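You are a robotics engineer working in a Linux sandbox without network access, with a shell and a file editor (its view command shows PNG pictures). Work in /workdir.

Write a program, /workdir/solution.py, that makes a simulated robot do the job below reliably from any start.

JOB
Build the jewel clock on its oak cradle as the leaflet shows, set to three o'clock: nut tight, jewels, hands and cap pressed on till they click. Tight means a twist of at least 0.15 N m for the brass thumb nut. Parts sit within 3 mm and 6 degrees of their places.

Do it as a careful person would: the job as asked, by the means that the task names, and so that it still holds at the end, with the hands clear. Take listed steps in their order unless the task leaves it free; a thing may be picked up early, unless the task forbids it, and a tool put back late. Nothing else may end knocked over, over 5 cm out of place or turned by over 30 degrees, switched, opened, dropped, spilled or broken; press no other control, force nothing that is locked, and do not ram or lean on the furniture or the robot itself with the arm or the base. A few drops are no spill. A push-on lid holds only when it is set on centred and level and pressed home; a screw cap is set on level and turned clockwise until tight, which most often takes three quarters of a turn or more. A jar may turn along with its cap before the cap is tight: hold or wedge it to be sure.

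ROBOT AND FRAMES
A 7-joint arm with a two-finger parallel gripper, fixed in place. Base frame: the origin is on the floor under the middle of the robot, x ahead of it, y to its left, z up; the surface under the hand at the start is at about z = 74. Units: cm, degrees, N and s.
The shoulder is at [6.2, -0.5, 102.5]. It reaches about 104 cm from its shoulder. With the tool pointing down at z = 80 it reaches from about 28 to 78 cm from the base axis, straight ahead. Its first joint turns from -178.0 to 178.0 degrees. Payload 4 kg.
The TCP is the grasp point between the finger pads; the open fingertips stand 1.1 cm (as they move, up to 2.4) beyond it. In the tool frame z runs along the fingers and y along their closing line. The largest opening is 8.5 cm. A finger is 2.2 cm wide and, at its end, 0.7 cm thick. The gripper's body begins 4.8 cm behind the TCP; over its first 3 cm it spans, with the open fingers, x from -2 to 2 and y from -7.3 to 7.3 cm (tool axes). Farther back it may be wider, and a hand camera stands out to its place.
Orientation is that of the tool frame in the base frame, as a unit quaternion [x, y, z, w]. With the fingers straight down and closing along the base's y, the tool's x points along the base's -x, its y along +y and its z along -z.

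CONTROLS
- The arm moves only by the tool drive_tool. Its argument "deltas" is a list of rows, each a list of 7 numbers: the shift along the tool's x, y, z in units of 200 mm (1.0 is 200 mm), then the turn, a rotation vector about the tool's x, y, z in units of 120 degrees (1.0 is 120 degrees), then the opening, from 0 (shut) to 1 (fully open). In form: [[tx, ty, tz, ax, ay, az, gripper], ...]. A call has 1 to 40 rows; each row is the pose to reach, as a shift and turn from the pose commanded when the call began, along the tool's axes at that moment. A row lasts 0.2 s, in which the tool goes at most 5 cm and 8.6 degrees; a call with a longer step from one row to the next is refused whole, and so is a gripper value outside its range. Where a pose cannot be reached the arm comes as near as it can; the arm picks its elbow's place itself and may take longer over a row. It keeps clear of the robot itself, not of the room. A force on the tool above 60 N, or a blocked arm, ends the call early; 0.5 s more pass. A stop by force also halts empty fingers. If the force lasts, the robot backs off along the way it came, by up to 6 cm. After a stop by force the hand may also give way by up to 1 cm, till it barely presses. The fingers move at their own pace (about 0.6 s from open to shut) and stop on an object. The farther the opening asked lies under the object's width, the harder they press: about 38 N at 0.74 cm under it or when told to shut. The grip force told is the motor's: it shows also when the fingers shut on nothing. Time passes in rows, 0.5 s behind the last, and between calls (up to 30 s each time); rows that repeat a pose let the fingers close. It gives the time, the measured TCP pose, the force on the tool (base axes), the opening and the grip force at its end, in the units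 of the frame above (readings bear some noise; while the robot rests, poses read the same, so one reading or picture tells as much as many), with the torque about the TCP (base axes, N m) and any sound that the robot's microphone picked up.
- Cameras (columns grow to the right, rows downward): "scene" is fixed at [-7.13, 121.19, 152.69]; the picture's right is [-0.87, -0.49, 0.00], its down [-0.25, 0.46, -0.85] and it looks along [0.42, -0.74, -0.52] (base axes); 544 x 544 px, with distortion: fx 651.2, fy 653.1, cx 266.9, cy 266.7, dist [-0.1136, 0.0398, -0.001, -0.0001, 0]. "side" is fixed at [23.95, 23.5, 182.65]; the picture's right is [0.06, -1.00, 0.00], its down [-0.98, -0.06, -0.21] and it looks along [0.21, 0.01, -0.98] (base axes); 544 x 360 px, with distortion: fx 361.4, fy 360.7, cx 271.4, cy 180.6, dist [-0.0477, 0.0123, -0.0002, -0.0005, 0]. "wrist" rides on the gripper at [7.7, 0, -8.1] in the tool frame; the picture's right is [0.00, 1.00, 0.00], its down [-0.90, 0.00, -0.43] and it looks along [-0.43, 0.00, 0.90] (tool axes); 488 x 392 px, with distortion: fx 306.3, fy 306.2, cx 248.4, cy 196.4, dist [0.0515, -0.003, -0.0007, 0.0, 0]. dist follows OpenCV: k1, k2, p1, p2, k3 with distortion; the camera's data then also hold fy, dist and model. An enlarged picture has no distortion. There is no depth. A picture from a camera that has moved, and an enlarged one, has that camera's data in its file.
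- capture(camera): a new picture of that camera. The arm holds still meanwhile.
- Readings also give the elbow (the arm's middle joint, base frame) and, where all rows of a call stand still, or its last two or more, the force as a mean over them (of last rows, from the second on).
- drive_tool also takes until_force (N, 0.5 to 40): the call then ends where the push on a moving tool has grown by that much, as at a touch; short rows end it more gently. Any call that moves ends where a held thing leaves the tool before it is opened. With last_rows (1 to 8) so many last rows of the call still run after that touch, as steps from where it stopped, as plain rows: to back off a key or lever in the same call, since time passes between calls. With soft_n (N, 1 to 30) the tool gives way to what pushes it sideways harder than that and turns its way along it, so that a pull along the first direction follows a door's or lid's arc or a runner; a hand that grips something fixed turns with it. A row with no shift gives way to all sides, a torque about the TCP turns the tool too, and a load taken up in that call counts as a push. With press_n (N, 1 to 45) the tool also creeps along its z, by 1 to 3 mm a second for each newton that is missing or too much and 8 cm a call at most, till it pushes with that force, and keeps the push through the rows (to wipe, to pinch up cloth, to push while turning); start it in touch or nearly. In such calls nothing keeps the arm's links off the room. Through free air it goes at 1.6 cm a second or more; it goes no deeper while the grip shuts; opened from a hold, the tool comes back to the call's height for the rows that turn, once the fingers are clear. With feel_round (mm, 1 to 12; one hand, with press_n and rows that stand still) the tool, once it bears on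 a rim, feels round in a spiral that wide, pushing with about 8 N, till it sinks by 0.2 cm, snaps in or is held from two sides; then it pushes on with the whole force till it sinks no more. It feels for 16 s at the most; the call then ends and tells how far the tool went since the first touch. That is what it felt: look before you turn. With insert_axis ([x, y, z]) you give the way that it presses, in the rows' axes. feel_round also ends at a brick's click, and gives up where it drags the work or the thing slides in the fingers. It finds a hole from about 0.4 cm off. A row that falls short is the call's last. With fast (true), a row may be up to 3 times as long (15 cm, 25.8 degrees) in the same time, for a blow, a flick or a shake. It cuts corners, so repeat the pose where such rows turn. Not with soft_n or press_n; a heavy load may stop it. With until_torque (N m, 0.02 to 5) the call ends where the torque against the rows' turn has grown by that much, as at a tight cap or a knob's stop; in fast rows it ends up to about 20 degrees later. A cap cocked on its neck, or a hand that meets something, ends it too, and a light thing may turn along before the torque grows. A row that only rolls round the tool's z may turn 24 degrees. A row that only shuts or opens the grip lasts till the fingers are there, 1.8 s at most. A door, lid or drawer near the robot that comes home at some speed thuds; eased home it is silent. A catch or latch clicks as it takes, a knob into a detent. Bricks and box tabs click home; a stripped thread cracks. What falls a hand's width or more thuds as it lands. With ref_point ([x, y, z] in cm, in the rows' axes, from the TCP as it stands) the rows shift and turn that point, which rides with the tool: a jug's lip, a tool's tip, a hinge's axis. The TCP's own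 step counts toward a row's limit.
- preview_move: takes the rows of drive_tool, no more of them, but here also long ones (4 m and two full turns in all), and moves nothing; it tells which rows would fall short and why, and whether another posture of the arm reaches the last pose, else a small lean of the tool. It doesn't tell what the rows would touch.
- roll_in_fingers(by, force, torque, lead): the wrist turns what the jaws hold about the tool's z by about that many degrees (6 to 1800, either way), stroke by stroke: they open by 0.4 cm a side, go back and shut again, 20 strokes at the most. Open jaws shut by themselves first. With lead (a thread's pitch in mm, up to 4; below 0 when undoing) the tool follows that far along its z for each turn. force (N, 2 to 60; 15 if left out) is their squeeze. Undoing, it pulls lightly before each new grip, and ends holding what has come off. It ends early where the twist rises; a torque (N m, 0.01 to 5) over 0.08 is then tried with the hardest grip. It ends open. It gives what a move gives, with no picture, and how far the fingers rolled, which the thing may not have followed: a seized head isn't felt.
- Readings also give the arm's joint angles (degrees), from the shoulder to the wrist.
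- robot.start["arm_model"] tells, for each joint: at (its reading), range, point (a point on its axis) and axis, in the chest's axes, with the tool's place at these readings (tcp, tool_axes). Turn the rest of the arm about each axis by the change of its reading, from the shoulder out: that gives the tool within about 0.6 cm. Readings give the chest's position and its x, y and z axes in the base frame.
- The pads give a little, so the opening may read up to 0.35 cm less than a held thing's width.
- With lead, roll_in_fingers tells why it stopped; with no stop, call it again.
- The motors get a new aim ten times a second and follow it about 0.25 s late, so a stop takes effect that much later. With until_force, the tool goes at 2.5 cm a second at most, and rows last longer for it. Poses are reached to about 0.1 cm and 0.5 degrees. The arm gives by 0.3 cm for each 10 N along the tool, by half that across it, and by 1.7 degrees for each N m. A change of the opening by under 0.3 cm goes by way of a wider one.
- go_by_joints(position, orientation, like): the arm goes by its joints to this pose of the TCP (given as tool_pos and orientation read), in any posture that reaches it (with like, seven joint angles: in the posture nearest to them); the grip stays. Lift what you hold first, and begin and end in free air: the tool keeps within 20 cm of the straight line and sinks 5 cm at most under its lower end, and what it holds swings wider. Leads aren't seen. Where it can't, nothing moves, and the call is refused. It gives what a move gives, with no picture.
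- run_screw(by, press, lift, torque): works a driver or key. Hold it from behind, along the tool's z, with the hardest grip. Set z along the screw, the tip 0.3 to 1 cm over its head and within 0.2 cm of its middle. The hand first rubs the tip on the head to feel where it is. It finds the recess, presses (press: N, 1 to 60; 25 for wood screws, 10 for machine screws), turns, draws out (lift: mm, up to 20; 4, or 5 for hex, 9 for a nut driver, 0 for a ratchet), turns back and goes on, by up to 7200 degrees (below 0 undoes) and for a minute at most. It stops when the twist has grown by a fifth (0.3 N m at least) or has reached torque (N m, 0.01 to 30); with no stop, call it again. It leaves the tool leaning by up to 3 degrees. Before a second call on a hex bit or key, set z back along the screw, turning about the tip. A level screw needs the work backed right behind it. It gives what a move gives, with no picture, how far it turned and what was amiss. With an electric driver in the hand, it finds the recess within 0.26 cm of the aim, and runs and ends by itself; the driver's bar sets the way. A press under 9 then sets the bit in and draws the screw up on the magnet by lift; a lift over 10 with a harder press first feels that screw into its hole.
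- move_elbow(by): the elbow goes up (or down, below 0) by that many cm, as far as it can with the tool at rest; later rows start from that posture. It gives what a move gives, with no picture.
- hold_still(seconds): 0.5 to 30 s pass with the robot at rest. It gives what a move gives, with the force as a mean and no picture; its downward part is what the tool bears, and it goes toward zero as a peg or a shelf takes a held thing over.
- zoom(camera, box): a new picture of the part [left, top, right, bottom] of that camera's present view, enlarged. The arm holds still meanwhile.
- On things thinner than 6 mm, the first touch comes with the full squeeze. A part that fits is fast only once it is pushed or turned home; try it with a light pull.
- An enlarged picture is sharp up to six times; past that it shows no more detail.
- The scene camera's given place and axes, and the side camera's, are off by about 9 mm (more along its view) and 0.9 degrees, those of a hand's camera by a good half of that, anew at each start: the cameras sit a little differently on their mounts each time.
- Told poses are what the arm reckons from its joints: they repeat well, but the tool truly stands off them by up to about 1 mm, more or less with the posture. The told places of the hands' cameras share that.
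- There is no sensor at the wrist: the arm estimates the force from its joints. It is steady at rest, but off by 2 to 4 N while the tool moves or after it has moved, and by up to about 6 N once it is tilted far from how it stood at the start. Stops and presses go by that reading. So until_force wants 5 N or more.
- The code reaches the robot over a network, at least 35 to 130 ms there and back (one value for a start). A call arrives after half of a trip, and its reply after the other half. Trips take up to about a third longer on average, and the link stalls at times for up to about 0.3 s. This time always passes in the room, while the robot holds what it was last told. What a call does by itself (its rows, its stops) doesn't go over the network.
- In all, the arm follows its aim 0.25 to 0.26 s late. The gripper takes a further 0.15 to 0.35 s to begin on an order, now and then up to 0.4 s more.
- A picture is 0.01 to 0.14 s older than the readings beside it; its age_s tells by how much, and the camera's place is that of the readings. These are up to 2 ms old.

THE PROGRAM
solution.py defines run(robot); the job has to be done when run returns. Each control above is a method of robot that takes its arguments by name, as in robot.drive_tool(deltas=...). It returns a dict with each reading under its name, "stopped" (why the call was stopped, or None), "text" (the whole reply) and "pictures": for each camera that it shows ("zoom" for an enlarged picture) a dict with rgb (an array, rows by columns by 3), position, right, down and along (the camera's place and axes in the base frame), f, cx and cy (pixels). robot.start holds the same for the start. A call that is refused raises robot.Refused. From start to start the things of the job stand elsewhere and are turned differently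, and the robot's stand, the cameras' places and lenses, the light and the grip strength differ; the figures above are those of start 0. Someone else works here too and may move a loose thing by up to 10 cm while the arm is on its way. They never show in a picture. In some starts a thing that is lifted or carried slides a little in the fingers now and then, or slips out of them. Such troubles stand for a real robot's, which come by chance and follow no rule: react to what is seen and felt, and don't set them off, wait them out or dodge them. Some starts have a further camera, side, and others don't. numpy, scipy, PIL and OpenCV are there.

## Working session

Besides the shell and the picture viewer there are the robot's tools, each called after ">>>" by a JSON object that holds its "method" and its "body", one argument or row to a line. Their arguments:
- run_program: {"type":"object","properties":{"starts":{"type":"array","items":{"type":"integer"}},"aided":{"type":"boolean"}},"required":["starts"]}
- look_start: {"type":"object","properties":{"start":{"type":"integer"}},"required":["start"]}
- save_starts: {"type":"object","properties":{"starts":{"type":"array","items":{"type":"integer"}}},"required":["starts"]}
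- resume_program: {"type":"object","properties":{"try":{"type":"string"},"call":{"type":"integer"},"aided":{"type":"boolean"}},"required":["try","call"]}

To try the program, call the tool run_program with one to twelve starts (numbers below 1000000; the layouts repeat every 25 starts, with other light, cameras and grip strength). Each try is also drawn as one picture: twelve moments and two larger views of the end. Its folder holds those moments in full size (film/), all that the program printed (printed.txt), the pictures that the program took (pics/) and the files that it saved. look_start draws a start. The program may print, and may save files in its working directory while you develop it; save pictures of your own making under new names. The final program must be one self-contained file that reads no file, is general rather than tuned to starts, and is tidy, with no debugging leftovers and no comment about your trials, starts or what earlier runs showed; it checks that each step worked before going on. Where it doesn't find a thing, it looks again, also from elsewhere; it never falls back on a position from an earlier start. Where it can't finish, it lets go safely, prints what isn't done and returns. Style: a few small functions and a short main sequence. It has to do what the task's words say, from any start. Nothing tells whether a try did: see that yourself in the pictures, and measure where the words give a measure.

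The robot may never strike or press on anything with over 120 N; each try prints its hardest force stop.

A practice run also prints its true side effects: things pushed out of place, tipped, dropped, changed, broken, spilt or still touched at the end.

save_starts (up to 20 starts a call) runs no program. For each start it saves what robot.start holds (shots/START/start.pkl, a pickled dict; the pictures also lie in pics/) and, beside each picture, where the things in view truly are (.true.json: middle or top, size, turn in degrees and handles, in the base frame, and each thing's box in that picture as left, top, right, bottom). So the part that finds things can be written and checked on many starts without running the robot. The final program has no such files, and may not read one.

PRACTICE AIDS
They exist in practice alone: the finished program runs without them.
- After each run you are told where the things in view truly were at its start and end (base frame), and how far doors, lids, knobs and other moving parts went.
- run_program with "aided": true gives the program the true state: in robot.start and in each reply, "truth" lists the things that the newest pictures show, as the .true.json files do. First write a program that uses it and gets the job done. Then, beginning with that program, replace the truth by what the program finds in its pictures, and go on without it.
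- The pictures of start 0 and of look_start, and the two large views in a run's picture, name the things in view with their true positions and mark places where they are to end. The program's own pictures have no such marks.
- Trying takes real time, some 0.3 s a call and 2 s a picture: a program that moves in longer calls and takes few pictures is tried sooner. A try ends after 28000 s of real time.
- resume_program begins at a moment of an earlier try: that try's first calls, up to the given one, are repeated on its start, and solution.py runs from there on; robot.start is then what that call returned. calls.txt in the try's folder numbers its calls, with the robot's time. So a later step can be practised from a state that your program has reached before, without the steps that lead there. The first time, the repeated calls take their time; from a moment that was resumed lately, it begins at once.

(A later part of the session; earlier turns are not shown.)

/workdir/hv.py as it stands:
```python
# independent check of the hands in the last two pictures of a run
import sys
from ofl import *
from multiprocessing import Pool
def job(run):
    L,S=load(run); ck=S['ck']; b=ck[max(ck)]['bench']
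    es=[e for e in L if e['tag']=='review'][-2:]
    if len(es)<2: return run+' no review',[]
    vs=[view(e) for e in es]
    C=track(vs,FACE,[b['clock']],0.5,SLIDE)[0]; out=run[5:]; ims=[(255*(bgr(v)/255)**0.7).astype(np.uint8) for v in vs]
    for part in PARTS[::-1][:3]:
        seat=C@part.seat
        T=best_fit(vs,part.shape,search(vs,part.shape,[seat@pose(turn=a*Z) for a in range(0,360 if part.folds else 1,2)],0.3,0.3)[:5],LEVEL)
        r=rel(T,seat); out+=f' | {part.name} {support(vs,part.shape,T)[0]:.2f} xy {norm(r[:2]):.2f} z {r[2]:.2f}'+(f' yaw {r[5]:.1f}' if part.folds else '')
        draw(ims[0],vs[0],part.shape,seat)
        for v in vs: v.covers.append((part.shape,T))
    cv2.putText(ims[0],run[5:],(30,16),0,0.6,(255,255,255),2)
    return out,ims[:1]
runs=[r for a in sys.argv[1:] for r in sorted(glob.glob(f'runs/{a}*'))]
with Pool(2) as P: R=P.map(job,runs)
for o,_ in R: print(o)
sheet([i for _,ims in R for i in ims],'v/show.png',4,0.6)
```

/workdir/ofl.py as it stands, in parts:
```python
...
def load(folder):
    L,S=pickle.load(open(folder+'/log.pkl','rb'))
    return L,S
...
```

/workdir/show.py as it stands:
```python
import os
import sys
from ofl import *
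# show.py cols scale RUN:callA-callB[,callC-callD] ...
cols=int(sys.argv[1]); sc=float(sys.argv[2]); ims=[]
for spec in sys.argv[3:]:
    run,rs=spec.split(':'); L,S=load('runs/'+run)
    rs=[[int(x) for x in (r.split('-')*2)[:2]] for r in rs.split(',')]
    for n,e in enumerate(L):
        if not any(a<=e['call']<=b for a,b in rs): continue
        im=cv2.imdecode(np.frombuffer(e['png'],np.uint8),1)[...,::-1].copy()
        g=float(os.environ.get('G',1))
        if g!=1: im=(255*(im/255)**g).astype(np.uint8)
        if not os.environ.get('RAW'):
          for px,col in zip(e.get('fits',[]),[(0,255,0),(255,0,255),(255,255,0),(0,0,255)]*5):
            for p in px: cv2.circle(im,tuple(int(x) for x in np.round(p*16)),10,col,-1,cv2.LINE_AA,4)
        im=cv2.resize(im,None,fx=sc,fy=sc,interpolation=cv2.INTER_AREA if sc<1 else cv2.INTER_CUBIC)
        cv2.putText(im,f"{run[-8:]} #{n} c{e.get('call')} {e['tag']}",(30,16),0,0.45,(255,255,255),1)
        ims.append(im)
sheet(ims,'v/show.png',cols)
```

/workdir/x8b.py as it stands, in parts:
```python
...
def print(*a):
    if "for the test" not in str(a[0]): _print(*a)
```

>>> {"method": "run_program", "body": {
  "starts": [13,14,15,16,17,18,19,20,21,22,23,24]
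}}

```text
start 13: the program ran to its end; ended at 884 s after 658 calls; force stops 0; side effects: none; picture: runs/035_start13/film.png
truly, at the start (base frame, cm): black clock movement middle [32.1, 30.5, 78.5], turned -38.0 degrees; red rubber ring middle [24.0, 43.8, 76.1], turned -45.0 degrees; cream clock face middle [32.8, 58.3, 75.7], turned -45.0 degrees; silver washer middle [19.8, 48.1, 76.1], turned -45.0 degrees; brass thumb nut middle [18.6, 54.4, 75.3], turned 45.0 degrees; red jewel middle [83.4, 12.5, 75.7], turned -113.0 degrees; orange jewel middle [34.8, 24.7, 74.8], turned 174.0 degrees; yellow jewel middle [70.0, 31.1, 75.7], turned -175.0 degrees; green jewel middle [44.7, 15.2, 74.8], turned 53.0 degrees; blue jewel middle [56.6, 0.3, 74.8], turned 118.0 degrees; purple jewel middle [69.0, -1.0, 75.7], turned -103.0 degrees; red jewel middle [78.3, 9.5, 75.7], turned -96.0 degrees; orange jewel middle [50.0, 14.8, 75.7], turned 45.0 degrees; yellow jewel middle [68.0, 11.3, 75.7], turned 101.0 degrees; green jewel middle [37.0, 20.6, 74.8], turned 1.0 degrees; blue jewel middle [71.7, 4.0, 75.7], turned 67.0 degrees
truly, at the end (base frame, cm): black clock movement middle [50.3, 35.3, 79.2], turned -46.0 degrees; red rubber ring middle [49.6, 34.7, 77.3], turned -65.0 degrees; cream clock face middle [50.3, 35.3, 78.3], turned -44.0 degrees; silver washer middle [49.7, 34.7, 79.3], turned -67.0 degrees; brass thumb nut middle [49.7, 34.7, 79.9], turned -15.0 degrees; red jewel middle [54.6, 39.7, 78.9], turned -92.0 degrees; orange jewel middle [42.8, 32.8, 78.9], turned -138.0 degrees; yellow jewel middle [42.8, 36.5, 78.9], turned -149.0 degrees; green jewel middle [44.6, 39.7, 78.9], turned 47.0 degrees; blue jewel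 middle [47.8, 41.5, 78.9], turned 166.0 degrees; purple jewel middle [51.4, 41.6, 78.9], turned -103.0 degrees; red jewel middle [44.7, 29.6, 78.9], turned -90.0 degrees; orange jewel middle [56.5, 36.6, 78.9], turned 120.0 degrees; yellow jewel middle [56.5, 32.9, 78.9], turned 150.0 degrees; green jewel middle [54.7, 29.7, 78.9], turned -2.0 degrees; blue jewel middle [51.6, 27.8, 78.9], turned 91.0 degrees
cap: it has been moved
The clock is built and shows three o'clock.

start 14: the program ran to its end; ended at 917 s after 660 calls; force stops 0; side effects: none; picture: runs/035_start14/film.png
truly, at the start (base frame, cm): black clock movement middle [42.6, 18.2, 78.4], turned -83.0 degrees; red rubber ring middle [48.0, 29.0, 76.1], turned -90.0 degrees; cream clock face middle [64.4, 33.0, 75.7], turned -90.0 degrees; silver washer middle [48.0, 35.0, 76.1], turned -90.0 degrees; brass thumb nut middle [48.3, 51.8, 74.4], turned -42.0 degrees; red jewel middle [73.9, -14.8, 75.7], turned 146.0 degrees; orange jewel middle [40.5, -6.8, 75.0], turned -94.0 degrees; yellow jewel middle [42.2, -21.0, 74.8], turned 157.0 degrees; green jewel middle [60.1, -9.8, 75.7], turned -142.0 degrees; blue jewel middle [68.9, -33.7, 75.7], turned 164.0 degrees; purple jewel middle [73.0, 10.0, 75.7], turned 2.0 degrees; red jewel middle [69.4, -9.6, 75.7], turned 95.0 degrees; orange jewel middle [47.5, -4.5, 75.7], turned -148.0 degrees; yellow jewel middle [54.8, -34.1, 75.7], turned 38.0 degrees; green jewel middle [42.3, 10.8, 74.8], turned 25.0 degrees; blue jewel middle [49.4, -10.3, 75.7], turned -12.0 degrees
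truly, at the end (base frame, cm): black clock movement middle [60.3, 4.4, 79.2], turned -92.0 degrees; red rubber ring middle [59.5, 4.5, 77.3], turned -119.0 degrees; cream clock face middle [60.4, 4.4, 78.3], turned -91.0 degrees; silver washer middle [59.5, 4.5, 79.3], turned -136.0 degrees; brass thumb nut middle [59.4, 4.5, 79.9], turned -117.0 degrees; red jewel middle [66.6, 4.4, 78.9], turned 105.0 degrees; orange jewel middle [40.5, -6.8, 75.0], turned -94.0 degrees; yellow jewel middle [63.0, -1.8, 78.9], turned 173.0 degrees; green jewel middle [59.4, -2.7, 78.9], turned -136.0 degrees; blue jewel middle [68.9, -33.7, 75.7], turned 164.0 degrees; purple jewel middle [73.0, 10.0, 75.7], turned 2.0 degrees; red jewel middle [52.4, 4.5, 78.9], turned 60.0 degrees; orange jewel middle [65.6, 0.8, 78.9], turned -105.0 degrees; yellow jewel middle [54.8, -34.1, 75.7], turned 38.0 degrees; green jewel middle [42.3, 10.8, 74.8], turned 25.0 degrees; blue jewel middle [55.9, -1.7, 78.9], turned 6.0 degrees
Stopped: the orange jewel at 7 is nowhere to be seen
Not done: orange jewel at 7, yellow jewel at 8, green jewel at 9, blue jewel at 10, purple jewel at 11, hour hand, minute hand, cap

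start 15: the program ran to its end; ended at 1015 s after 725 calls; force stops 0; side effects: none; picture: runs/035_start15/film.png
truly, at the start (base frame, cm): black clock movement middle [26.7, 42.7, 78.5], turned 170.0 degrees; red rubber ring middle [13.4, 61.5, 76.1], turned -45.0 degrees; cream clock face middle [19.3, 77.3, 75.7], turned 41.0 degrees; silver washer middle [9.2, 65.8, 76.1], turned -45.0 degrees; brass thumb nut middle [35.3, 72.6, 75.3], turned -19.0 degrees; red jewel middle [50.9, 42.9, 75.7], turned 138.0 degrees; orange jewel middle [70.2, 25.2, 74.8], turned 99.0 degrees; yellow jewel middle [51.0, 21.6, 75.7], turned -62.0 degrees; green jewel middle [52.1, 35.7, 75.7], turned 94.0 degrees; blue jewel middle [56.9, 49.7, 75.7], turned -105.0 degrees; purple jewel middle [64.4, 40.4, 75.7], turned 42.0 degrees; red jewel middle [54.9, 39.7, 75.7], turned -99.0 degrees; orange jewel middle [41.8, 24.9, 75.0], turned -47.0 degrees; yellow jewel middle [40.5, 30.5, 75.7], turned 89.0 degrees; green jewel middle [20.9, 49.4, 75.7], turned -135.0 degrees; blue jewel middle [48.1, 18.5, 74.8], turned -157.0 degrees
truly, at the end (base frame, cm): black clock movement middle [39.6, 52.9, 79.2], turned -46.0 degrees; red rubber ring middle [38.9, 52.3, 77.3], turned -76.0 degrees; cream clock face middle [39.6, 53.0, 78.3], turned -45.0 degrees; silver washer middle [39.0, 52.3, 79.3], turned -75.0 degrees; brass thumb nut middle [39.0, 52.3, 79.9], turned -64.0 degrees; red jewel middle [44.0, 57.4, 78.9], turned 152.0 degrees; orange jewel middle [32.2, 50.4, 78.9], turned -119.0 degrees; yellow jewel middle [32.1, 54.1, 78.9], turned -28.0 degrees; green jewel middle [33.9, 57.3, 78.9], turned 120.0 degrees; blue jewel middle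 [40.9, 45.5, 78.9], turned -105.0 degrees; purple jewel middle [37.2, 45.4, 78.9], turned 44.0 degrees; red jewel middle [34.0, 47.3, 78.9], turned -29.0 degrees; orange jewel middle [45.8, 54.2, 78.9], turned 2.0 degrees; yellow jewel middle [45.9, 50.5, 78.9], turned 105.0 degrees; green jewel middle [44.1, 47.3, 78.9], turned -165.0 degrees; blue jewel middle [37.1, 59.2, 78.9], turned -146.0 degrees
face: it has been moved
The clock is built and shows three o'clock.

start 16: the program ran to its end; ended at 925 s after 647 calls; force stops 0; side effects: none; picture: runs/035_start16/film.png
truly, at the start (base frame, cm): black clock movement middle [7.5, 61.9, 78.5], turned -162.0 degrees; red rubber ring middle [17.0, 50.9, 76.1], turned -45.0 degrees; cream clock face middle [25.7, 65.3, 75.7], turned -45.0 degrees; silver washer middle [12.7, 55.2, 76.1], turned -45.0 degrees; brass thumb nut middle [15.4, 41.8, 74.4], turned 48.0 degrees; red jewel middle [50.3, 8.5, 75.0], turned -44.0 degrees; orange jewel middle [41.7, 57.8, 75.7], turned 42.0 degrees; yellow jewel middle [75.0, 18.8, 75.7], turned 174.0 degrees; green jewel middle [62.7, 39.2, 75.7], turned 69.0 degrees; blue jewel middle [55.2, 18.5, 75.7], turned 97.0 degrees; purple jewel middle [27.9, 29.6, 74.8], turned -55.0 degrees; red jewel middle [68.0, 16.6, 75.7], turned 145.0 degrees; orange jewel middle [44.8, 13.0, 74.8], turned -161.0 degrees; yellow jewel middle [37.6, 22.1, 74.8], turned 132.0 degrees; green jewel middle [61.3, 24.7, 75.7], turned 110.0 degrees; blue jewel middle [66.3, 24.5, 75.7], turned -37.0 degrees
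truly, at the end (base frame, cm): black clock movement middle [43.1, 42.4, 79.2], turned -46.0 degrees; red rubber ring middle [42.5, 41.9, 77.3], turned -70.0 degrees; cream clock face middle [43.2, 42.5, 78.3], turned -45.0 degrees; silver washer middle [42.5, 41.8, 79.3], turned -90.0 degrees; brass thumb nut middle [42.5, 41.8, 79.9], turned -14.0 degrees; red jewel middle [37.5, 36.8, 78.9], turned -30.0 degrees; orange jewel middle [35.7, 40.0, 78.9], turned 46.0 degrees; yellow jewel middle [35.7, 43.6, 78.9], turned -140.0 degrees; green jewel middle [47.6, 36.8, 78.9], turned 76.0 degrees; blue jewel middle [44.4, 35.0, 78.9], turned 128.0 degrees; purple jewel middle [44.3, 48.7, 78.9], turned -120.0 degrees; red jewel middle [47.5, 46.9, 78.9], turned -179.0 degrees; orange jewel middle [49.4, 43.7, 78.9], turned -89.0 degrees; yellow jewel middle [49.4, 40.0, 78.9], turned 135.0 degrees; green jewel middle [37.5, 46.8, 78.9], turned 136.0 degrees; blue jewel middle [40.7, 48.7, 78.9], turned 1.0 degrees
The clock is built and shows three o'clock.

start 17: the program ran to its end; ended at 424 s after 289 calls; force stops 0; side effects: none; picture: runs/035_start17/film.png
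truly, at the start (base frame, cm): black clock movement middle [31.3, 53.3, 78.5], turned -45.0 degrees; red rubber ring middle [24.0, 58.0, 76.1], turned -45.0 degrees; cream clock face middle [32.8, 72.4, 75.7], turned -45.0 degrees; silver washer middle [19.8, 62.2, 76.1], turned -45.0 degrees; brass thumb nut middle [31.7, 43.4, 75.1], turned 137.0 degrees; red jewel middle [68.8, 21.3, 75.7], turned 36.0 degrees; orange jewel middle [40.7, 32.9, 74.8], turned -2.0 degrees; yellow jewel middle [51.9, 29.1, 75.7], turned -103.0 degrees; green jewel middle [85.7, 30.5, 75.7], turned 141.0 degrees; blue jewel middle [65.2, 11.9, 75.7], turned 156.0 degrees; purple jewel middle [58.4, 23.9, 75.7], turned -137.0 degrees; red jewel middle [60.1, 10.9, 74.8], turned 167.0 degrees; orange jewel middle [71.4, 16.8, 75.7], turned 125.0 degrees; yellow jewel middle [44.9, 37.0, 75.7], turned 146.0 degrees; green jewel middle [60.0, 59.7, 75.7], turned -27.0 degrees; blue jewel middle [61.1, 36.6, 75.7], turned 144.0 degrees
truly, at the end (base frame, cm): black clock movement middle [50.1, 49.4, 79.1], turned -45.0 degrees; red rubber ring middle [49.5, 48.9, 77.3], turned -68.0 degrees; cream clock face middle [50.1, 49.4, 78.3], turned -45.0 degrees; silver washer middle [49.5, 48.9, 79.3], turned -72.0 degrees; brass thumb nut middle [31.7, 43.4, 75.1], turned 137.0 degrees; red jewel middle [68.8, 21.3, 75.7], turned 36.0 degrees; orange jewel middle [40.7, 32.9, 74.8], turned -2.0 degrees; yellow jewel middle [51.9, 29.1, 75.7], turned -103.0 degrees; green jewel middle [85.7, 30.5, 75.7], turned 141.0 degrees; blue jewel middle [65.2, 11.9, 75.7], turned 156.0 degrees; purple jewel middle [58.4, 23.9, 75.7], turned -137.0 degrees; red jewel middle [60.1, 10.9, 74.8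], turned 167.0 degrees; orange jewel middle [71.4, 16.8, 75.7], turned 125.0 degrees; yellow jewel middle [44.9, 37.0, 75.7], turned 146.0 degrees; green jewel middle [60.0, 59.7, 75.7], turned -27.0 degrees; blue jewel middle [61.1, 36.6, 75.7], turned 144.0 degrees
Stopped: the nut is nowhere to be seen
Not done: nut, red jewel at 12, orange jewel at 1, yellow jewel at 2, green jewel at 3, blue jewel at 4, purple jewel at 5, red jewel at 6, orange jewel at 7, yellow jewel at 8, green jewel at 9, blue jewel at 10, purple jewel at 11, hour hand, minute hand, cap

start 18: the program ran to its end; ended at 1013 s after 696 calls; force stops 0; side effects: none; picture: runs/035_start18/film.png
truly, at the start (base frame, cm): black clock movement middle [29.9, 51.8, 78.5], turned -147.0 degrees; red rubber ring middle [17.0, 50.9, 76.1], turned -45.0 degrees; cream clock face middle [22.5, 66.9, 75.7], turned 48.0 degrees; silver washer middle [12.7, 55.2, 76.1], turned -45.0 degrees; brass thumb nut middle [11.7, 45.6, 74.4], turned -71.0 degrees; red jewel middle [35.0, 22.0, 74.8], turned -146.0 degrees; orange jewel middle [47.2, 23.1, 75.7], turned 125.0 degrees; yellow jewel middle [62.1, 42.6, 75.7], turned 137.0 degrees; green jewel middle [40.7, 16.7, 74.8], turned -99.0 degrees; blue jewel middle [74.3, 18.0, 75.7], turned -76.0 degrees; purple jewel middle [76.3, 22.3, 75.7], turned 29.0 degrees; red jewel middle [33.1, 33.1, 75.7], turned 100.0 degrees; orange jewel middle [56.4, 16.8, 75.7], turned 50.0 degrees; yellow jewel middle [70.1, 22.2, 75.7], turned -158.0 degrees; green jewel middle [54.0, 12.0, 75.7], turned -162.0 degrees; blue jewel middle [63.4, 23.8, 75.7], turned 132.0 degrees
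truly, at the end (base frame, cm): black clock movement middle [43.1, 42.4, 79.2], turned -46.0 degrees; red rubber ring middle [42.5, 41.8, 77.3], turned -60.0 degrees; cream clock face middle [43.1, 42.4, 78.3], turned -44.0 degrees; silver washer middle [42.5, 41.8, 79.3], turned -72.0 degrees; brass thumb nut middle [42.5, 41.8, 79.9], turned -154.0 degrees; red jewel middle [37.6, 36.7, 78.9], turned 179.0 degrees; orange jewel middle [49.4, 43.7, 78.9], turned -175.0 degrees; yellow jewel middle [49.4, 40.0, 78.9], turned -166.0 degrees; green jewel middle [37.4, 46.7, 78.9], turned -72.0 degrees; blue jewel middle [40.6, 48.6, 78.9], turned -43.0 degrees; purple jewel middle [40.8, 34.9, 78.9], turned 45.0 degrees; red jewel middle [47.5, 46.8, 78.9], turned 105.0 degrees; orange jewel middle [35.7, 39.8, 78.9], turned 133.0 degrees; yellow jewel middle [35.6, 43.5, 78.9], turned -110.0 degrees; green jewel middle [47.6, 36.8, 78.9], turned -129.0 degrees; blue jewel middle [44.4, 34.9, 78.9], turned 167.0 degrees
The clock is built and shows three o'clock.

start 19: the program ran to its end; ended at 842 s after 644 calls; force stops 0; side effects: none; picture: runs/035_start19/film.png
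truly, at the start (base frame, cm): black clock movement middle [34.9, 42.7, 78.5], turned -45.0 degrees; red rubber ring middle [27.6, 47.4, 76.1], turned -45.0 degrees; cream clock face middle [36.3, 61.8, 75.7], turned -45.0 degrees; silver washer middle [23.3, 51.6, 76.1], turned -45.0 degrees; brass thumb nut middle [14.1, 68.0, 74.4], turned -108.0 degrees; red jewel middle [65.3, 17.7, 75.7], turned -98.0 degrees; orange jewel middle [85.8, 26.1, 75.7], turned 7.0 degrees; yellow jewel middle [34.4, 32.3, 74.8], turned -137.0 degrees; green jewel middle [69.0, 25.5, 75.7], turned 55.0 degrees; blue jewel middle [40.4, 24.5, 74.8], turned -178.0 degrees; purple jewel middle [48.4, 53.7, 75.7], turned 119.0 degrees; red jewel middle [64.3, 31.4, 75.7], turned -173.0 degrees; orange jewel middle [35.9, 28.5, 74.8], turned 153.0 degrees; yellow jewel middle [62.1, 25.7, 75.7], turned -139.0 degrees; green jewel middle [56.7, 10.0, 74.8], turned -82.0 degrees; blue jewel middle [46.9, 49.1, 75.7], turned 51.0 degrees
truly, at the end (base frame, cm): black clock movement middle [53.6, 38.8, 79.2], turned -45.0 degrees; red rubber ring middle [53.0, 38.2, 77.3], turned -62.0 degrees; cream clock face middle [53.7, 38.9, 78.3], turned -45.0 degrees; silver washer middle [53.1, 38.2, 79.3], turned -76.0 degrees; brass thumb nut middle [53.1, 38.2, 79.9], turned -174.0 degrees; red jewel middle [48.0, 33.3, 78.9], turned -120.0 degrees; orange jewel middle [59.9, 40.0, 78.9], turned -16.0 degrees; yellow jewel middle [46.2, 40.1, 78.9], turned -120.0 degrees; green jewel middle [58.1, 33.2, 78.9], turned 74.0 degrees; blue jewel middle [51.3, 45.1, 78.9], turned -165.0 degrees; purple jewel middle [51.2, 31.4, 78.9], turned 103.0 degrees; red jewel middle [58.1, 43.2,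 78.9], turned 180.0 degrees; orange jewel middle [46.2, 36.5, 78.9], turned 164.0 degrees; yellow jewel middle [59.9, 36.4, 78.9], turned -105.0 degrees; green jewel middle [48.1, 43.3, 78.9], turned -76.0 degrees; blue jewel middle [54.9, 31.4, 78.9], turned -16.0 degrees
The clock is built and shows three o'clock.

start 20: the program ran to its end; ended at 1102 s after 738 calls; force stops 0; side effects: none; picture: runs/035_start20/film.png
truly, at the start (base frame, cm): black clock movement middle [35.6, 42.3, 78.5], turned -112.0 degrees; red rubber ring middle [24.0, 43.8, 76.1], turned -45.0 degrees; cream clock face middle [32.1, 62.4, 75.7], turned 143.0 degrees; silver washer middle [19.8, 48.1, 76.1], turned -45.0 degrees; brass thumb nut middle [44.1, 47.6, 75.3], turned 119.0 degrees; red jewel middle [62.1, -4.8, 74.8], turned 35.0 degrees; orange jewel middle [68.4, 14.1, 75.7], turned -75.0 degrees; yellow jewel middle [81.1, 22.3, 75.7], turned 31.0 degrees; green jewel middle [73.9, 26.2, 75.7], turned 87.0 degrees; blue jewel middle [55.2, 12.5, 75.7], turned 31.0 degrees; purple jewel middle [67.4, 34.6, 75.7], turned 58.0 degrees; red jewel middle [82.1, 10.8, 75.7], turned 150.0 degrees; orange jewel middle [41.2, 15.8, 74.8], turned 14.0 degrees; yellow jewel middle [41.5, 26.0, 75.7], turned 167.0 degrees; green jewel middle [37.9, 21.2, 75.0], turned -45.0 degrees; blue jewel middle [63.9, 19.8, 75.7], turned -150.0 degrees
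truly, at the end (base frame, cm): black clock movement middle [50.1, 35.4, 79.2], turned -48.0 degrees; red rubber ring middle [49.5, 34.9, 77.3], turned -70.0 degrees; cream clock face middle [50.2, 35.4, 78.3], turned -46.0 degrees; silver washer middle [49.5, 34.7, 79.3], turned -69.0 degrees; brass thumb nut middle [49.5, 34.8, 79.9], turned 19.0 degrees; red jewel middle [44.4, 29.8, 78.9], turned 164.0 degrees; orange jewel middle [56.4, 36.5, 78.9], turned -1.0 degrees; yellow jewel middle [56.3, 32.8, 78.9], turned 105.0 degrees; green jewel middle [54.5, 29.6, 78.9], turned 104.0 degrees; blue jewel middle [47.8, 41.6, 78.9], turned 60.0 degrees; purple jewel middle [47.6, 27.9, 78.9], turned 58.0 degrees; red jewel middle [54.6, 39.7, 78.9], turned 179.0 degrees; orange jewel middle [42.6, 33.0, 78.9], turned 74.0 degrees; yellow jewel middle [42.7, 36.7, 78.9], turned -166.0 degrees; green jewel middle [44.6, 39.8, 78.9], turned -1.0 degrees; blue jewel middle [51.2, 27.8, 78.9], turned -136.0 degrees
orange jewel at 1: it has been moved
The clock is built and shows three o'clock.

start 21: the program ran to its end; ended at 1168 s after 790 calls; force stops 0; side effects: none; picture: runs/035_start21/film.png
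truly, at the start (base frame, cm): black clock movement middle [27.8, 49.7, 78.5], turned -45.0 degrees; red rubber ring middle [20.5, 54.4, 76.1], turned -45.0 degrees; cream clock face middle [29.3, 68.9, 75.7], turned -45.0 degrees; silver washer middle [16.3, 58.7, 76.1], turned -45.0 degrees; brass thumb nut middle [17.7, 46.9, 74.4], turned -158.0 degrees; red jewel middle [57.5, 35.1, 75.7], turned 36.0 degrees; orange jewel middle [53.0, 16.7, 75.7], turned -17.0 degrees; yellow jewel middle [56.8, 10.0, 74.8], turned 3.0 degrees; green jewel middle [46.8, 17.4, 74.8], turned -108.0 degrees; blue jewel middle [70.0, 39.0, 75.7], turned -62.0 degrees; purple jewel middle [63.7, 39.0, 75.7], turned -160.0 degrees; red jewel middle [35.4, 34.4, 75.7], turned 6.0 degrees; orange jewel middle [68.0, 8.1, 75.0], turned 59.0 degrees; yellow jewel middle [52.3, 24.0, 75.7], turned -121.0 degrees; green jewel middle [76.1, 29.3, 75.7], turned -73.0 degrees; blue jewel middle [27.2, 35.2, 74.8], turned 145.0 degrees
truly, at the end (base frame, cm): black clock movement middle [46.5, 46.0, 79.2], turned -46.0 degrees; red rubber ring middle [45.9, 45.4, 77.3], turned -73.0 degrees; cream clock face middle [46.6, 46.0, 78.3], turned -45.0 degrees; silver washer middle [45.9, 45.4, 79.3], turned -68.0 degrees; brass thumb nut middle [45.9, 45.4, 79.9], turned 135.0 degrees; red jewel middle [50.9, 50.4, 78.9], turned 57.0 degrees; orange jewel middle [52.8, 47.2, 78.9], turned 60.0 degrees; yellow jewel middle [39.1, 47.1, 78.9], turned 15.0 degrees; green jewel middle [40.9, 50.3, 78.9], turned 15.0 degrees; blue jewel middle [47.9, 38.5, 78.9], turned -44.0 degrees; purple jewel middle [47.7, 52.2, 78.9], turned 166.0 degrees; red jewel middle [41.0, 40.3, 78.9], turned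 -45.0 degrees; orange jewel middle [39.1, 43.4, 78.9], turned -105.0 degrees; yellow jewel middle [52.8, 43.6, 78.9], turned -93.0 degrees; green jewel middle [51.0, 40.4, 78.9], turned -54.0 degrees; blue jewel middle [44.1, 52.2, 78.9], turned 163.0 degrees
movement: it has been moved
The clock is built and shows three o'clock.

start 22: the program ran to its end; ended at 1105 s after 739 calls; force stops 0; side effects: none; picture: runs/035_start22/film.png
truly, at the start (base frame, cm): black clock movement middle [13.0, 63.9, 78.3], turned 167.0 degrees; red rubber ring middle [27.6, 54.4, 76.1], turned -45.0 degrees; cream clock face middle [36.3, 68.9, 75.7], turned -45.0 degrees; silver washer middle [23.3, 58.7, 76.1], turned -45.0 degrees; brass thumb nut middle [19.0, 59.1, 75.3], turned -42.0 degrees; red jewel middle [41.5, 37.4, 75.7], turned 125.0 degrees; orange jewel middle [69.0, 33.0, 75.7], turned 77.0 degrees; yellow jewel middle [82.3, 32.7, 75.7], turned -75.0 degrees; green jewel middle [68.7, 9.0, 75.7], turned 164.0 degrees; blue jewel middle [75.2, 12.9, 75.7], turned 1.0 degrees; purple jewel middle [68.7, 42.6, 75.7], turned 27.0 degrees; red jewel middle [72.8, 21.8, 75.7], turned -167.0 degrees; orange jewel middle [60.5, 10.5, 74.8], turned 153.0 degrees; yellow jewel middle [62.6, 19.7, 75.7], turned -39.0 degrees; green jewel middle [42.3, 30.1, 74.8], turned -116.0 degrees; blue jewel middle [51.1, 27.6, 75.7], turned -143.0 degrees
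truly, at the end (base frame, cm): black clock movement middle [53.6, 45.9, 79.2], turned -46.0 degrees; red rubber ring middle [53.1, 45.4, 77.3], turned -72.0 degrees; cream clock face middle [53.7, 46.0, 78.3], turned -45.0 degrees; silver washer middle [53.1, 45.4, 79.3], turned -75.0 degrees; brass thumb nut middle [53.0, 45.3, 79.9], turned -118.0 degrees; red jewel middle [41.5, 37.4, 75.7], turned 125.0 degrees; orange jewel middle [69.0, 33.0, 75.7], turned 77.0 degrees; yellow jewel middle [82.3, 32.7, 75.7], turned -75.0 degrees; green jewel middle [68.7, 9.0, 75.7], turned 164.0 degrees; blue jewel middle [75.2, 12.9, 75.7], turned 1.0 degrees; purple jewel middle [68.7, 42.6, 75.7], turned 27.0 degrees; red jewel middle [57.3, 29.7, 75.7], turned -136.0 degrees; orange jewel middle [60.5, 10.5, 74.8], turned 153.0 degrees; yellow jewel middle [62.7, 19.7, 75.7], turned -39.0 degrees; green jewel middle [42.3, 30.1, 74.8], turned -116.0 degrees; blue jewel middle [51.1, 27.6, 75.7], turned -143.0 degrees
red jewel at 12: it sits askew in the fingers
red jewel at 12: it sits askew in the fingers
red jewel at 12: it sits askew in the fingers
red jewel at 12: it sits askew in the fingers
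red jewel at 12: it sits askew in the fingers
red jewel at 12: it sits askew in the fingers
red jewel at 12: it sits askew in the fingers
red jewel at 12: it sits askew in the fingers
red jewel at 12: it sits askew in the fingers
red jewel at 12: it sits askew in the fingers
red jewel at 12: it sits askew in the fingers
red jewel at 12: it sits askew in the fingers
red jewel at 12: it sits askew in the fingers
red jewel at 12: it sits askew in the fingers
red jewel at 12: it sits askew in the fingers
red jewel at 12: it sits askew in the fingers
Stopped: the red jewel at 12 could not be fitted
Not done: red jewel at 12, orange jewel at 1, yellow jewel at 2, green jewel at 3, blue jewel at 4, purple jewel at 5, red jewel at 6, orange jewel at 7, yellow jewel at 8, green jewel at 9, blue jewel at 10, purple jewel at 11, hour hand, minute hand, cap

start 23: the program ran to its end; ended at 33 s after 16 calls; force stops 0; side effects: clock jig is still touched; picture: runs/035_start23/film.png
truly, at the start (base frame, cm): black clock movement middle [32.9, 42.0, 78.5], turned -34.0 degrees; red rubber ring middle [24.0, 58.0, 76.1], turned -45.0 degrees; cream clock face middle [37.6, 68.4, 75.7], turned -47.0 degrees; silver washer middle [19.8, 62.2, 76.1], turned -45.0 degrees; brass thumb nut middle [24.1, 48.4, 74.4], turned 71.0 degrees; red jewel middle [60.4, 42.7, 75.7], turned -167.0 degrees; orange jewel middle [81.2, 34.2, 75.7], turned -163.0 degrees; yellow jewel middle [55.9, 16.4, 74.8], turned 0.0 degrees; green jewel middle [40.0, 38.3, 75.7], turned -174.0 degrees; blue jewel middle [50.8, 21.1, 74.8], turned -180.0 degrees; purple jewel middle [68.4, 31.0, 75.7], turned 128.0 degrees; red jewel middle [85.3, 29.3, 75.7], turned -12.0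 degrees; orange jewel middle [55.1, 24.7, 75.7], turned -142.0 degrees; yellow jewel middle [73.8, 47.0, 75.7], turned 126.0 degrees; green jewel middle [42.1, 29.2, 74.8], turned -123.0 degrees; blue jewel middle [65.5, 22.9, 75.7], turned -21.0 degrees
truly, at the end (base frame, cm): black clock movement middle [32.9, 42.0, 78.5], turned -34.0 degrees; red rubber ring middle [24.0, 58.0, 76.1], turned -45.0 degrees; cream clock face middle [37.6, 68.4, 75.7], turned -47.0 degrees; silver washer middle [19.8, 62.2, 76.1], turned -45.0 degrees; brass thumb nut middle [24.1, 48.4, 74.4], turned 71.0 degrees; red jewel middle [60.4, 42.7, 75.7], turned -167.0 degrees; orange jewel middle [81.2, 34.2, 75.7], turned -163.0 degrees; yellow jewel middle [55.9, 16.4, 74.8], turned 0.0 degrees; green jewel middle [40.0, 38.3, 75.7], turned -174.0 degrees; blue jewel middle [50.8, 21.1, 74.8], turned -180.0 degrees; purple jewel middle [68.4, 31.0, 75.7], turned 128.0 degrees; red jewel middle [85.3, 29.3, 75.7], turned -12.0 degrees; orange jewel middle [55.1, 24.7, 75.7], turned -142.0 degrees; yellow jewel middle [73.8, 47.0, 75.7], turned 126.0 degrees; green jewel middle [42.1, 29.2, 74.8], turned -123.0 degrees; blue jewel middle [65.5, 22.9, 75.7], turned -21.0 degrees
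Nothing is fitted: the cradle's top was not felt

start 24: the program ran to its end; ended at 1021 s after 713 calls; force stops 0; side effects: none; picture: runs/035_start24/film.png
truly, at the start (base frame, cm): black clock movement middle [49.8, 40.5, 78.5], turned -90.0 degrees; red rubber ring middle [48.0, 49.0, 76.1], turned -90.0 degrees; cream clock face middle [64.4, 53.0, 75.7], turned -90.0 degrees; silver washer middle [48.0, 55.0, 76.1], turned -90.0 degrees; brass thumb nut middle [41.1, 40.3, 74.4], turned 0.0 degrees; red jewel middle [62.7, 6.6, 75.7], turned 159.0 degrees; orange jewel middle [63.4, -17.5, 75.0], turned 2.0 degrees; yellow jewel middle [52.2, -12.9, 75.7], turned 88.0 degrees; green jewel middle [61.9, -1.5, 75.7], turned 97.0 degrees; blue jewel middle [42.1, 14.0, 75.0], turned 89.0 degrees; purple jewel middle [73.6, 6.6, 75.7], turned -138.0 degrees; red jewel middle [45.2, 20.6, 75.7], turned 113.0 degrees; orange jewel middle [48.5, -9.4, 75.7], turned -149.0 degrees; yellow jewel middle [44.2, -14.9, 75.7], turned -47.0 degrees; green jewel middle [41.9, 27.3, 74.8], turned 95.0 degrees; blue jewel middle [73.8, 1.4, 75.7], turned -33.0 degrees
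truly, at the end (base frame, cm): black clock movement middle [60.3, 24.6, 79.2], turned -91.0 degrees; red rubber ring middle [59.5, 24.5, 77.3], turned -101.0 degrees; cream clock face middle [60.4, 24.6, 78.3], turned -90.0 degrees; silver washer middle [59.5, 24.6, 79.3], turned -135.0 degrees; brass thumb nut middle [59.5, 24.6, 79.9], turned -24.0 degrees; red jewel middle [52.4, 24.5, 78.9], turned -120.0 degrees; orange jewel middle [53.3, 28.1, 78.9], turned 91.0 degrees; yellow jewel middle [63.1, 18.4, 78.9], turned 120.0 degrees; green jewel middle [59.5, 17.5, 78.9], turned 119.0 degrees; blue jewel middle [63.0, 30.7, 78.9], turned -165.0 degrees; purple jewel middle [53.4, 21.0, 78.9], turned -152.0 degrees; red jewel middle [66.6, 24.6, 78.9], turned 90.0 degrees; orange jewel middle [65.7, 21.1, 78.9], turned -89.0 degrees; yellow jewel middle [55.9, 30.7, 78.9], turned -1.0 degrees; green jewel middle [59.5, 31.7, 78.9], turned 121.0 degrees; blue jewel middle [56.0, 18.4, 78.9], turned -59.0 degrees
red jewel at 12: the fingers missed it
The clock is built and shows three o'clock.
```

```bash
cd /workdir; echo ---23; cat runs/035_start23/trace.txt; tail -8 runs/035_start23/calls.txt; echo ---22; grep -n "" runs/035_start22/trace.txt | sed -n '/next red jewel at 12/,$p' | head -36 | cut -c1-200; echo ---17; sed -n '/next nut/,$p' runs/035_start17/trace.txt | cut -c1-160 | head -30; echo ---14;  sed -n '/next orange jewel at 7/,$p' runs/035_start14/trace.txt | cut -c1-160 | head -40
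```

```text
---23
[14] calibrated [-0.26 -0.01 -0.1  -0.25 -0.02  0.24 -0.15  0.01  0.01 -0.21] 0.36
9 19.2 s drive_tool
10 19.3 s zoom
11 24.7 s drive_tool
12 24.9 s zoom
13 28.0 s drive_tool
14 28.1 s zoom
15 29.9 s drive_tool
16 33.1 s drive_tool
---22
77:[349] == next red jewel at 12 454.8 J3 24.3
78:[349] try 1.36 [ -2.5 -30.5  -1.9]
79:[353] recognise red jewel at 12 True 0.69 [ -2.66 -30.56  -2.59   0.3    0.01  -0.81]
80:[353] colour red
81:[353] hold 1.34 0.02 [np.float64(330.71262674508006), 0] -0.0 -2.98
82:[355] above 0.66 [-0.01 -0.02 -0.    0.    0.    0.  ] [ 0.01 -0.01 -0.01  0.01  0.    0.03]
83:[358] grip 2.0 32.5
84:[362] in hand 0.62 [-0.    0.04 -0.07  0.39 -0.19  0.  ] 2.0
85:[362] mark 0.66 [ 0.05 -0.07  0.    0.   -0.    0.08]
86:[362] TROUBLE red jewel at 12 it sits askew in the fingers
87:[363] spot 2.84 0.19 [-12.02  16.03   0.35] -0.04
88:[365] down F [0.2, -1.5, 4.6] Tz 0.1 w 2.0 
89:[372] clock 0.71 [-0.05  0.18  0.    0.01  0.    0.03]
90:[372] try 3.14 [-12.   16.   -1.9]
91:[376] recognise red jewel at 12 True 0.7 [-11.93  15.92  -2.56   0.09   0.5   -0.79]
92:[376] colour red
93:[376] hold 1.34 0.0 [np.float64(375.9985244878869), 0] -0.0 -0.31
94:[378] above 0.66 [ 0.02 -0.03  0.   -0.    0.    0.  ] [ 0.    0.    0.01 -0.14 -0.07 -0.01]
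95:[381] grip 2.0 33.0
96:[386] in hand 0.62 [-0.03  0.03 -0.02  0.53 -0.31  0.  ] 2.0
97:[386] mark 0.65 [-0.01  0.01  0.    0.   -0.    0.02]
98:[386] TROUBLE red jewel at 12 it sits askew in the fingers
99:[387] spot 1.84 0.31 [-11.99  16.03   0.39] -0.03
100:[389] down F [-0.4, -0.3, 4.2] Tz 0.09 w 2.0 
101:[395] clock 0.71 [-0.03  0.15  0.    0.01  0.    0.01]
102:[395] try 3.14 [-12.   16.   -1.9]
103:[399] recognise red jewel at 12 True 0.7 [-11.92  16.07  -2.56   0.08   0.51  -1.09]
104:[399] colour red
105:[399] hold 1.34 0.0 [np.float64(376.25835250720314), 0] -0.0 -0.46
106:[401] above 0.67 [-0.01 -0.04  0.   -0.    0.    0.  ] [ 0.01 -0.01 -0.01  0.04 -0.1  -0.01]
107:[404] grip 2.0 32.5
108:[409] in hand 0.6 [ 0.05  0.03  0.02  0.48 -0.17  0.  ] 2.0
109:[409] mark 0.64 [ 0.02  0.   -0.    0.    0.   -0.01]
110:[409] TROUBLE red jewel at 12 it sits askew in the fingers
111:[410] spot 1.84 0.17 [-8.06 20.01  0.44] -0.03
112:[412] down F [-1.1, 0.1, 3.9] Tz 0.17 w 2.0 
---17
[129] == next nut 198.4 J3 -6.6
[129] try 0.93 [-13.   -16.17  -1.9 ]
[133] recognise nut True 0.31 [-12.32 -15.77  -2.23  -3.93  20.54   2.67]
[138] try 0.88 [-12.33  -5.67  -1.9 ]
[142] recognise nut True 0.31 [-11.7   -5.29  -2.32  -6.53  19.89  13.22]
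[147] try 0.73 [-16.33   8.67  -1.9 ]
[151] recognise nut True 0.47 [ -16.38    8.85   -2.86   44.21    1.73 -156.62]
[156] recognise nut True 0.42 [ -16.39    8.85   -2.89   44.02    0.61 -157.72]
[161] try 0.66 [14.33 15.5  -1.9 ]
[166] recognise nut True 0.28 [15.25 14.63 -2.9   0.78 88.56  0.36]
[188] try 0.7 [11.83  1.67 -1.9 ]
[192] recognise nut True 0.34 [  11.34    0.01   -2.16 -125.08    1.21  127.  ]
[197] try 0.51 [-12.33  24.17  -1.9 ]
[201] recognise nut True 0.25 [-11.59  24.02  -2.71 -30.1    9.4  130.78]
[201] try 0.5 [11.5   9.67 -1.9 ]
[205] recognise nut True 0.19 [ 10.16   8.4   -2.82  10.68  91.33 -10.76]
[205] try 0.48 [-8.5   9.83 -1.9 ]
[209] recognise nut True 0.14 [ -6.07   9.62  -2.82 -61.89  67.43  61.39]
[226] try 0.66 [11.67  0.17 -1.9 ]
[231] recognise nut True 0.39 [  10.53   -0.03   -0.34  122.93   -4.17 -125.44]
[236] recognise nut True 0.28 [ 9.8  -0.07 -0.21 -5.45 89.89 -4.58]
[241] try 0.53 [-11.33  30.83  -1.9 ]
[245] recognise nut True 0.26 [-11.73  30.14  -2.64   1.08  20.18 -21.59]
[245] try 0.47 [ -0.33 -37.17  -1.9 ]
[249] recognise nut True 0.35 [ -2.2  -38.06  -1.97  28.24  88.82 -22.08]
[249] try 0.45 [-7.83 -9.67 -1.9 ]
[253] recognise nut True 0.21 [ -5.33  -9.16  -1.13  70.51  72.47 -68.28]
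[270] try 0.56 [11.67 -8.5  -1.9 ]
[275] recognise nut True 0.29 [  11.23   -7.95   -2.89  125.32    1.04 -129.03]
[275] try 0.51 [ 7.67  9.83 -1.9 ]
---14
[490] == next orange jewel at 7 659.4 J3 23.0
[490] try 1.4 [-18.83 -10.67  -1.9 ]
[494] recognise orange jewel at 7 True 0.4 [-18.94 -10.43  -2.34  64.94  63.01 -68.79]
[499] recognise orange jewel at 7 True 0.32 [-18.93 -10.43  -2.32  70.    62.77 -65.2 ]
[504] try 0.85 [-18.83 -10.83  -1.9 ]
[508] recognise orange jewel at 7 True 0.4 [-18.93 -10.42  -2.29  64.61  65.19 -71.  ]
[515] recognise orange jewel at 7 True 0.32 [-18.94 -10.41  -2.3   69.34  64.7  -65.95]
[520] try 0.22 [-18.83 -10.83  -1.9 ]
[524] recognise orange jewel at 7 True 0.37 [-18.95 -10.41  -2.37  62.87  65.99 -72.1 ]
[529] recognise orange jewel at 7 True 0.3 [-18.95 -10.4   -2.33  68.07  73.43 -70.99]
[529] try -0.27 [-6.17  3.5   1.3 ]
[533] recognise orange jewel at 7 True 0.51 [ -6.03   3.57   1.07 179.48   0.01  -5.61]
[538] recognise orange jewel at 7 True 0.46 [  -6.09    3.54    0.99 -179.14    4.58    2.94]
[555] try 0.26 [-11.33  24.67  -1.9 ]
[559] recognise orange jewel at 7 True 0.29 [-11.4   24.54  -1.8  178.11  -7.34  -2.8 ]
[559] try -0.34 [-11.33  24.67  -1.9 ]
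[563] recognise orange jewel at 7 True 0.28 [-11.75  23.62  -2.61 -71.26  63.89  62.2 ]
[563] try -0.4 [-19.   -10.83  -1.9 ]
[567] recognise orange jewel at 7 True 0.4 [-18.95 -10.43  -2.38  62.28  66.61 -73.38]
[574] recognise orange jewel at 7 True 0.3 [-18.95 -10.39  -2.35  67.27  71.74 -71.89]
[574] try -0.53 [ 4.67 -8.83  1.3 ]
[578] recognise orange jewel at 7 True 0.28 [  4.47  -7.79   2.75 -86.98  55.12  91.77]
[595] try -0.81 [-6.33  3.67  1.3 ]
[599] recognise orange jewel at 7 True 0.52 [  -6.08    3.56    1.05 -179.3    -0.04    3.04]
[606] recognise orange jewel at 7 True 0.44 [  -6.11    3.55    0.97 -179.88   -0.12    3.25]
[606] try -0.82 [ 27.83 -10.5   -1.9 ]
[610] recognise orange jewel at 7 True 0.43 [ 26.45 -12.4   -0.9  -10.16  89.09  13.96]
[610] recognise orange jewel at 7 True 0.43 [ 26.45 -12.4   -0.9  -10.16  89.09  13.96]
[610] try -0.84 [27.17  9.33 -1.9 ]
[614] recognise orange jewel at 7 True 0.3 [ 27.78   7.19  -1.11 -28.21  88.6   40.51]
[614] try -0.84 [27.83 15.83 -1.9 ]
[618] recognise orange jewel at 7 True 0.36 [  26.16   15.23   -0.81 -178.86   -5.77    3.25]
[618] recognise orange jewel at 7 True 0.36 [  26.16   15.23   -0.81 -178.86   -5.77    3.25]
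[635] try -0.66 [27.83 13.5  -1.9 ]
[639] recognise orange jewel at 7 True 0.35 [26.32 13.22 -2.58  9.06 90.24  8.11]
[639] try -0.72 [27.5  7.5 -1.9]
[643] recognise orange jewel at 7 True 0.41 [27.67  5.84 -2.53 -2.37 90.8  -0.56]
[643] recognise orange jewel at 7 True 0.41 [27.67  5.84 -2.53 -2.37 90.8  -0.56]
[643] try -0.83 [26.5   2.33 -1.9 ]
[647] recognise orange jewel at 7 True 0.4 [  27.4     2.72   -0.59 -178.02    6.27   -2.42]
```

```bash
cd /workdir && python3 hv.py 035 2>&1 | tail -20
```

```text
    return list(map(*args))
  File "/workdir/hv.py", line 6, in job
    L,S=load(run); ck=S['ck']; b=ck[max(ck)]['bench']
                      ~^^^^^^
KeyError: 'ck'
"""

The above exception was the direct cause of the following exception:

Traceback (most recent call last):
  File "/workdir/hv.py", line 20, in <module>
    with Pool(2) as P: R=P.map(job,runs)
                         ~~~~~^^^^^^^^^^
KeyError: 'ck'
```

```bash
cd /workdir && cat hv.py; python3 - <<'E'
import pickle
L,S=pickle.load(open('runs/035_start23/log.pkl','rb'))
for c in S['calls'][-3:]: print(c)
E
G=0.8 python3 show.py 4 0.6 035_start14:494-499 035_start17:151-156; cp v/show.png v/a.png
```

```text
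# independent check of the hands in the last two pictures of a run
import sys
from ofl import *
from multiprocessing import Pool
def job(run):
    L,S=load(run); ck=S['ck']; b=ck[max(ck)]['bench']
    es=[e for e in L if e['tag']=='review'][-2:]
    if len(es)<2: return run+' no review',[]
    vs=[view(e) for e in es]
    C=track(vs,FACE,[b['clock']],0.5,SLIDE)[0]; out=run[5:]; ims=[(255*(bgr(v)/255)**0.7).astype(np.uint8) for v in vs]
    for part in PARTS[::-1][:3]:
        seat=C@part.seat
        T=best_fit(vs,part.shape,search(vs,part.shape,[seat@pose(turn=a*Z) for a in range(0,360 if part.folds else 1,2)],0.3,0.3)[:5],LEVEL)
        r=rel(T,seat); out+=f' | {part.name} {support(vs,part.shape,T)[0]:.2f} xy {norm(r[:2]):.2f} z {r[2]:.2f}'+(f' yaw {r[5]:.1f}' if part.folds else '')
        draw(ims[0],vs[0],part.shape,seat)
        for v in vs: v.covers.append((part.shape,T))
    cv2.putText(ims[0],run[5:],(30,16),0,0.6,(255,255,255),2)
    return out,ims[:1]
runs=[r for a in sys.argv[1:] for r in sorted(glob.glob(f'runs/{a}*'))]
with Pool(2) as P: R=P.map(job,runs)
for o,_ in R: print(o)
sheet([i for _,ims in R for i in ims],'v/show.png',4,0.6)
(14, 'zoom', {'camera': 'wrist', 'box': [148.18704618840906, 64.19641004111999, 349.2687428602514, 225.72105162997696]}, '2.44 times; it has an f, cx and cy of its own')
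(15, 'drive_tool', {}, "clock: 29.9\ntool_pos: [45.33, 44.57, 80.96]\norientation: [0.912, 0.411, -0.001, 0.0]\nforce: [-1.4, 1.1, 0.0]\nwrist_torque: [-0.25, -0.19, -0.21]\ngrip_width: 0.0\ngripper_force: 18.8\njoint angles: [34.8, 55.1, -28.6, 70.0, 26.5, 61.3, -17.2]\nelbow: [34.5, 19.09, 126.81]\njoints allow a turn about the tool's z of: [210.0, -210.0]\nchest position: [-0.0, -0.01, 102.48]\nchest axes: [[1.0, 0.0, 0.0], [0.0, 1.0, 0.0], [0.0, 0.0, 1.0]]")
(16, 'drive_tool', {'until_force': 6}, "clock: 33.1\ntool_pos: [45.32, 44.52, 79.9]\norientation: [0.912, 0.41, 0.0, 0.0]\nforce: [-0.4, -1.0, 4.0]\nwrist_torque: [-0.08, 0.04, -0.28]\ngrip_width: 0.0\ngripper_force: 13.3\njoint angles: [34.9, 55.8, -28.1, 70.7, 26.8, 59.9, -17.5]\nelbow: [34.7, 19.3, 126.39]\njoints allow a turn about the tool's z of: [210.0, -210.0]\nchest position: [-0.01, -0.02, 102.48]\nchest axes: [[1.0, 0.0, 0.0001], [0.0, 1.0, 0.0001], [-0.0001, -0.0001, 1.0]]")
```

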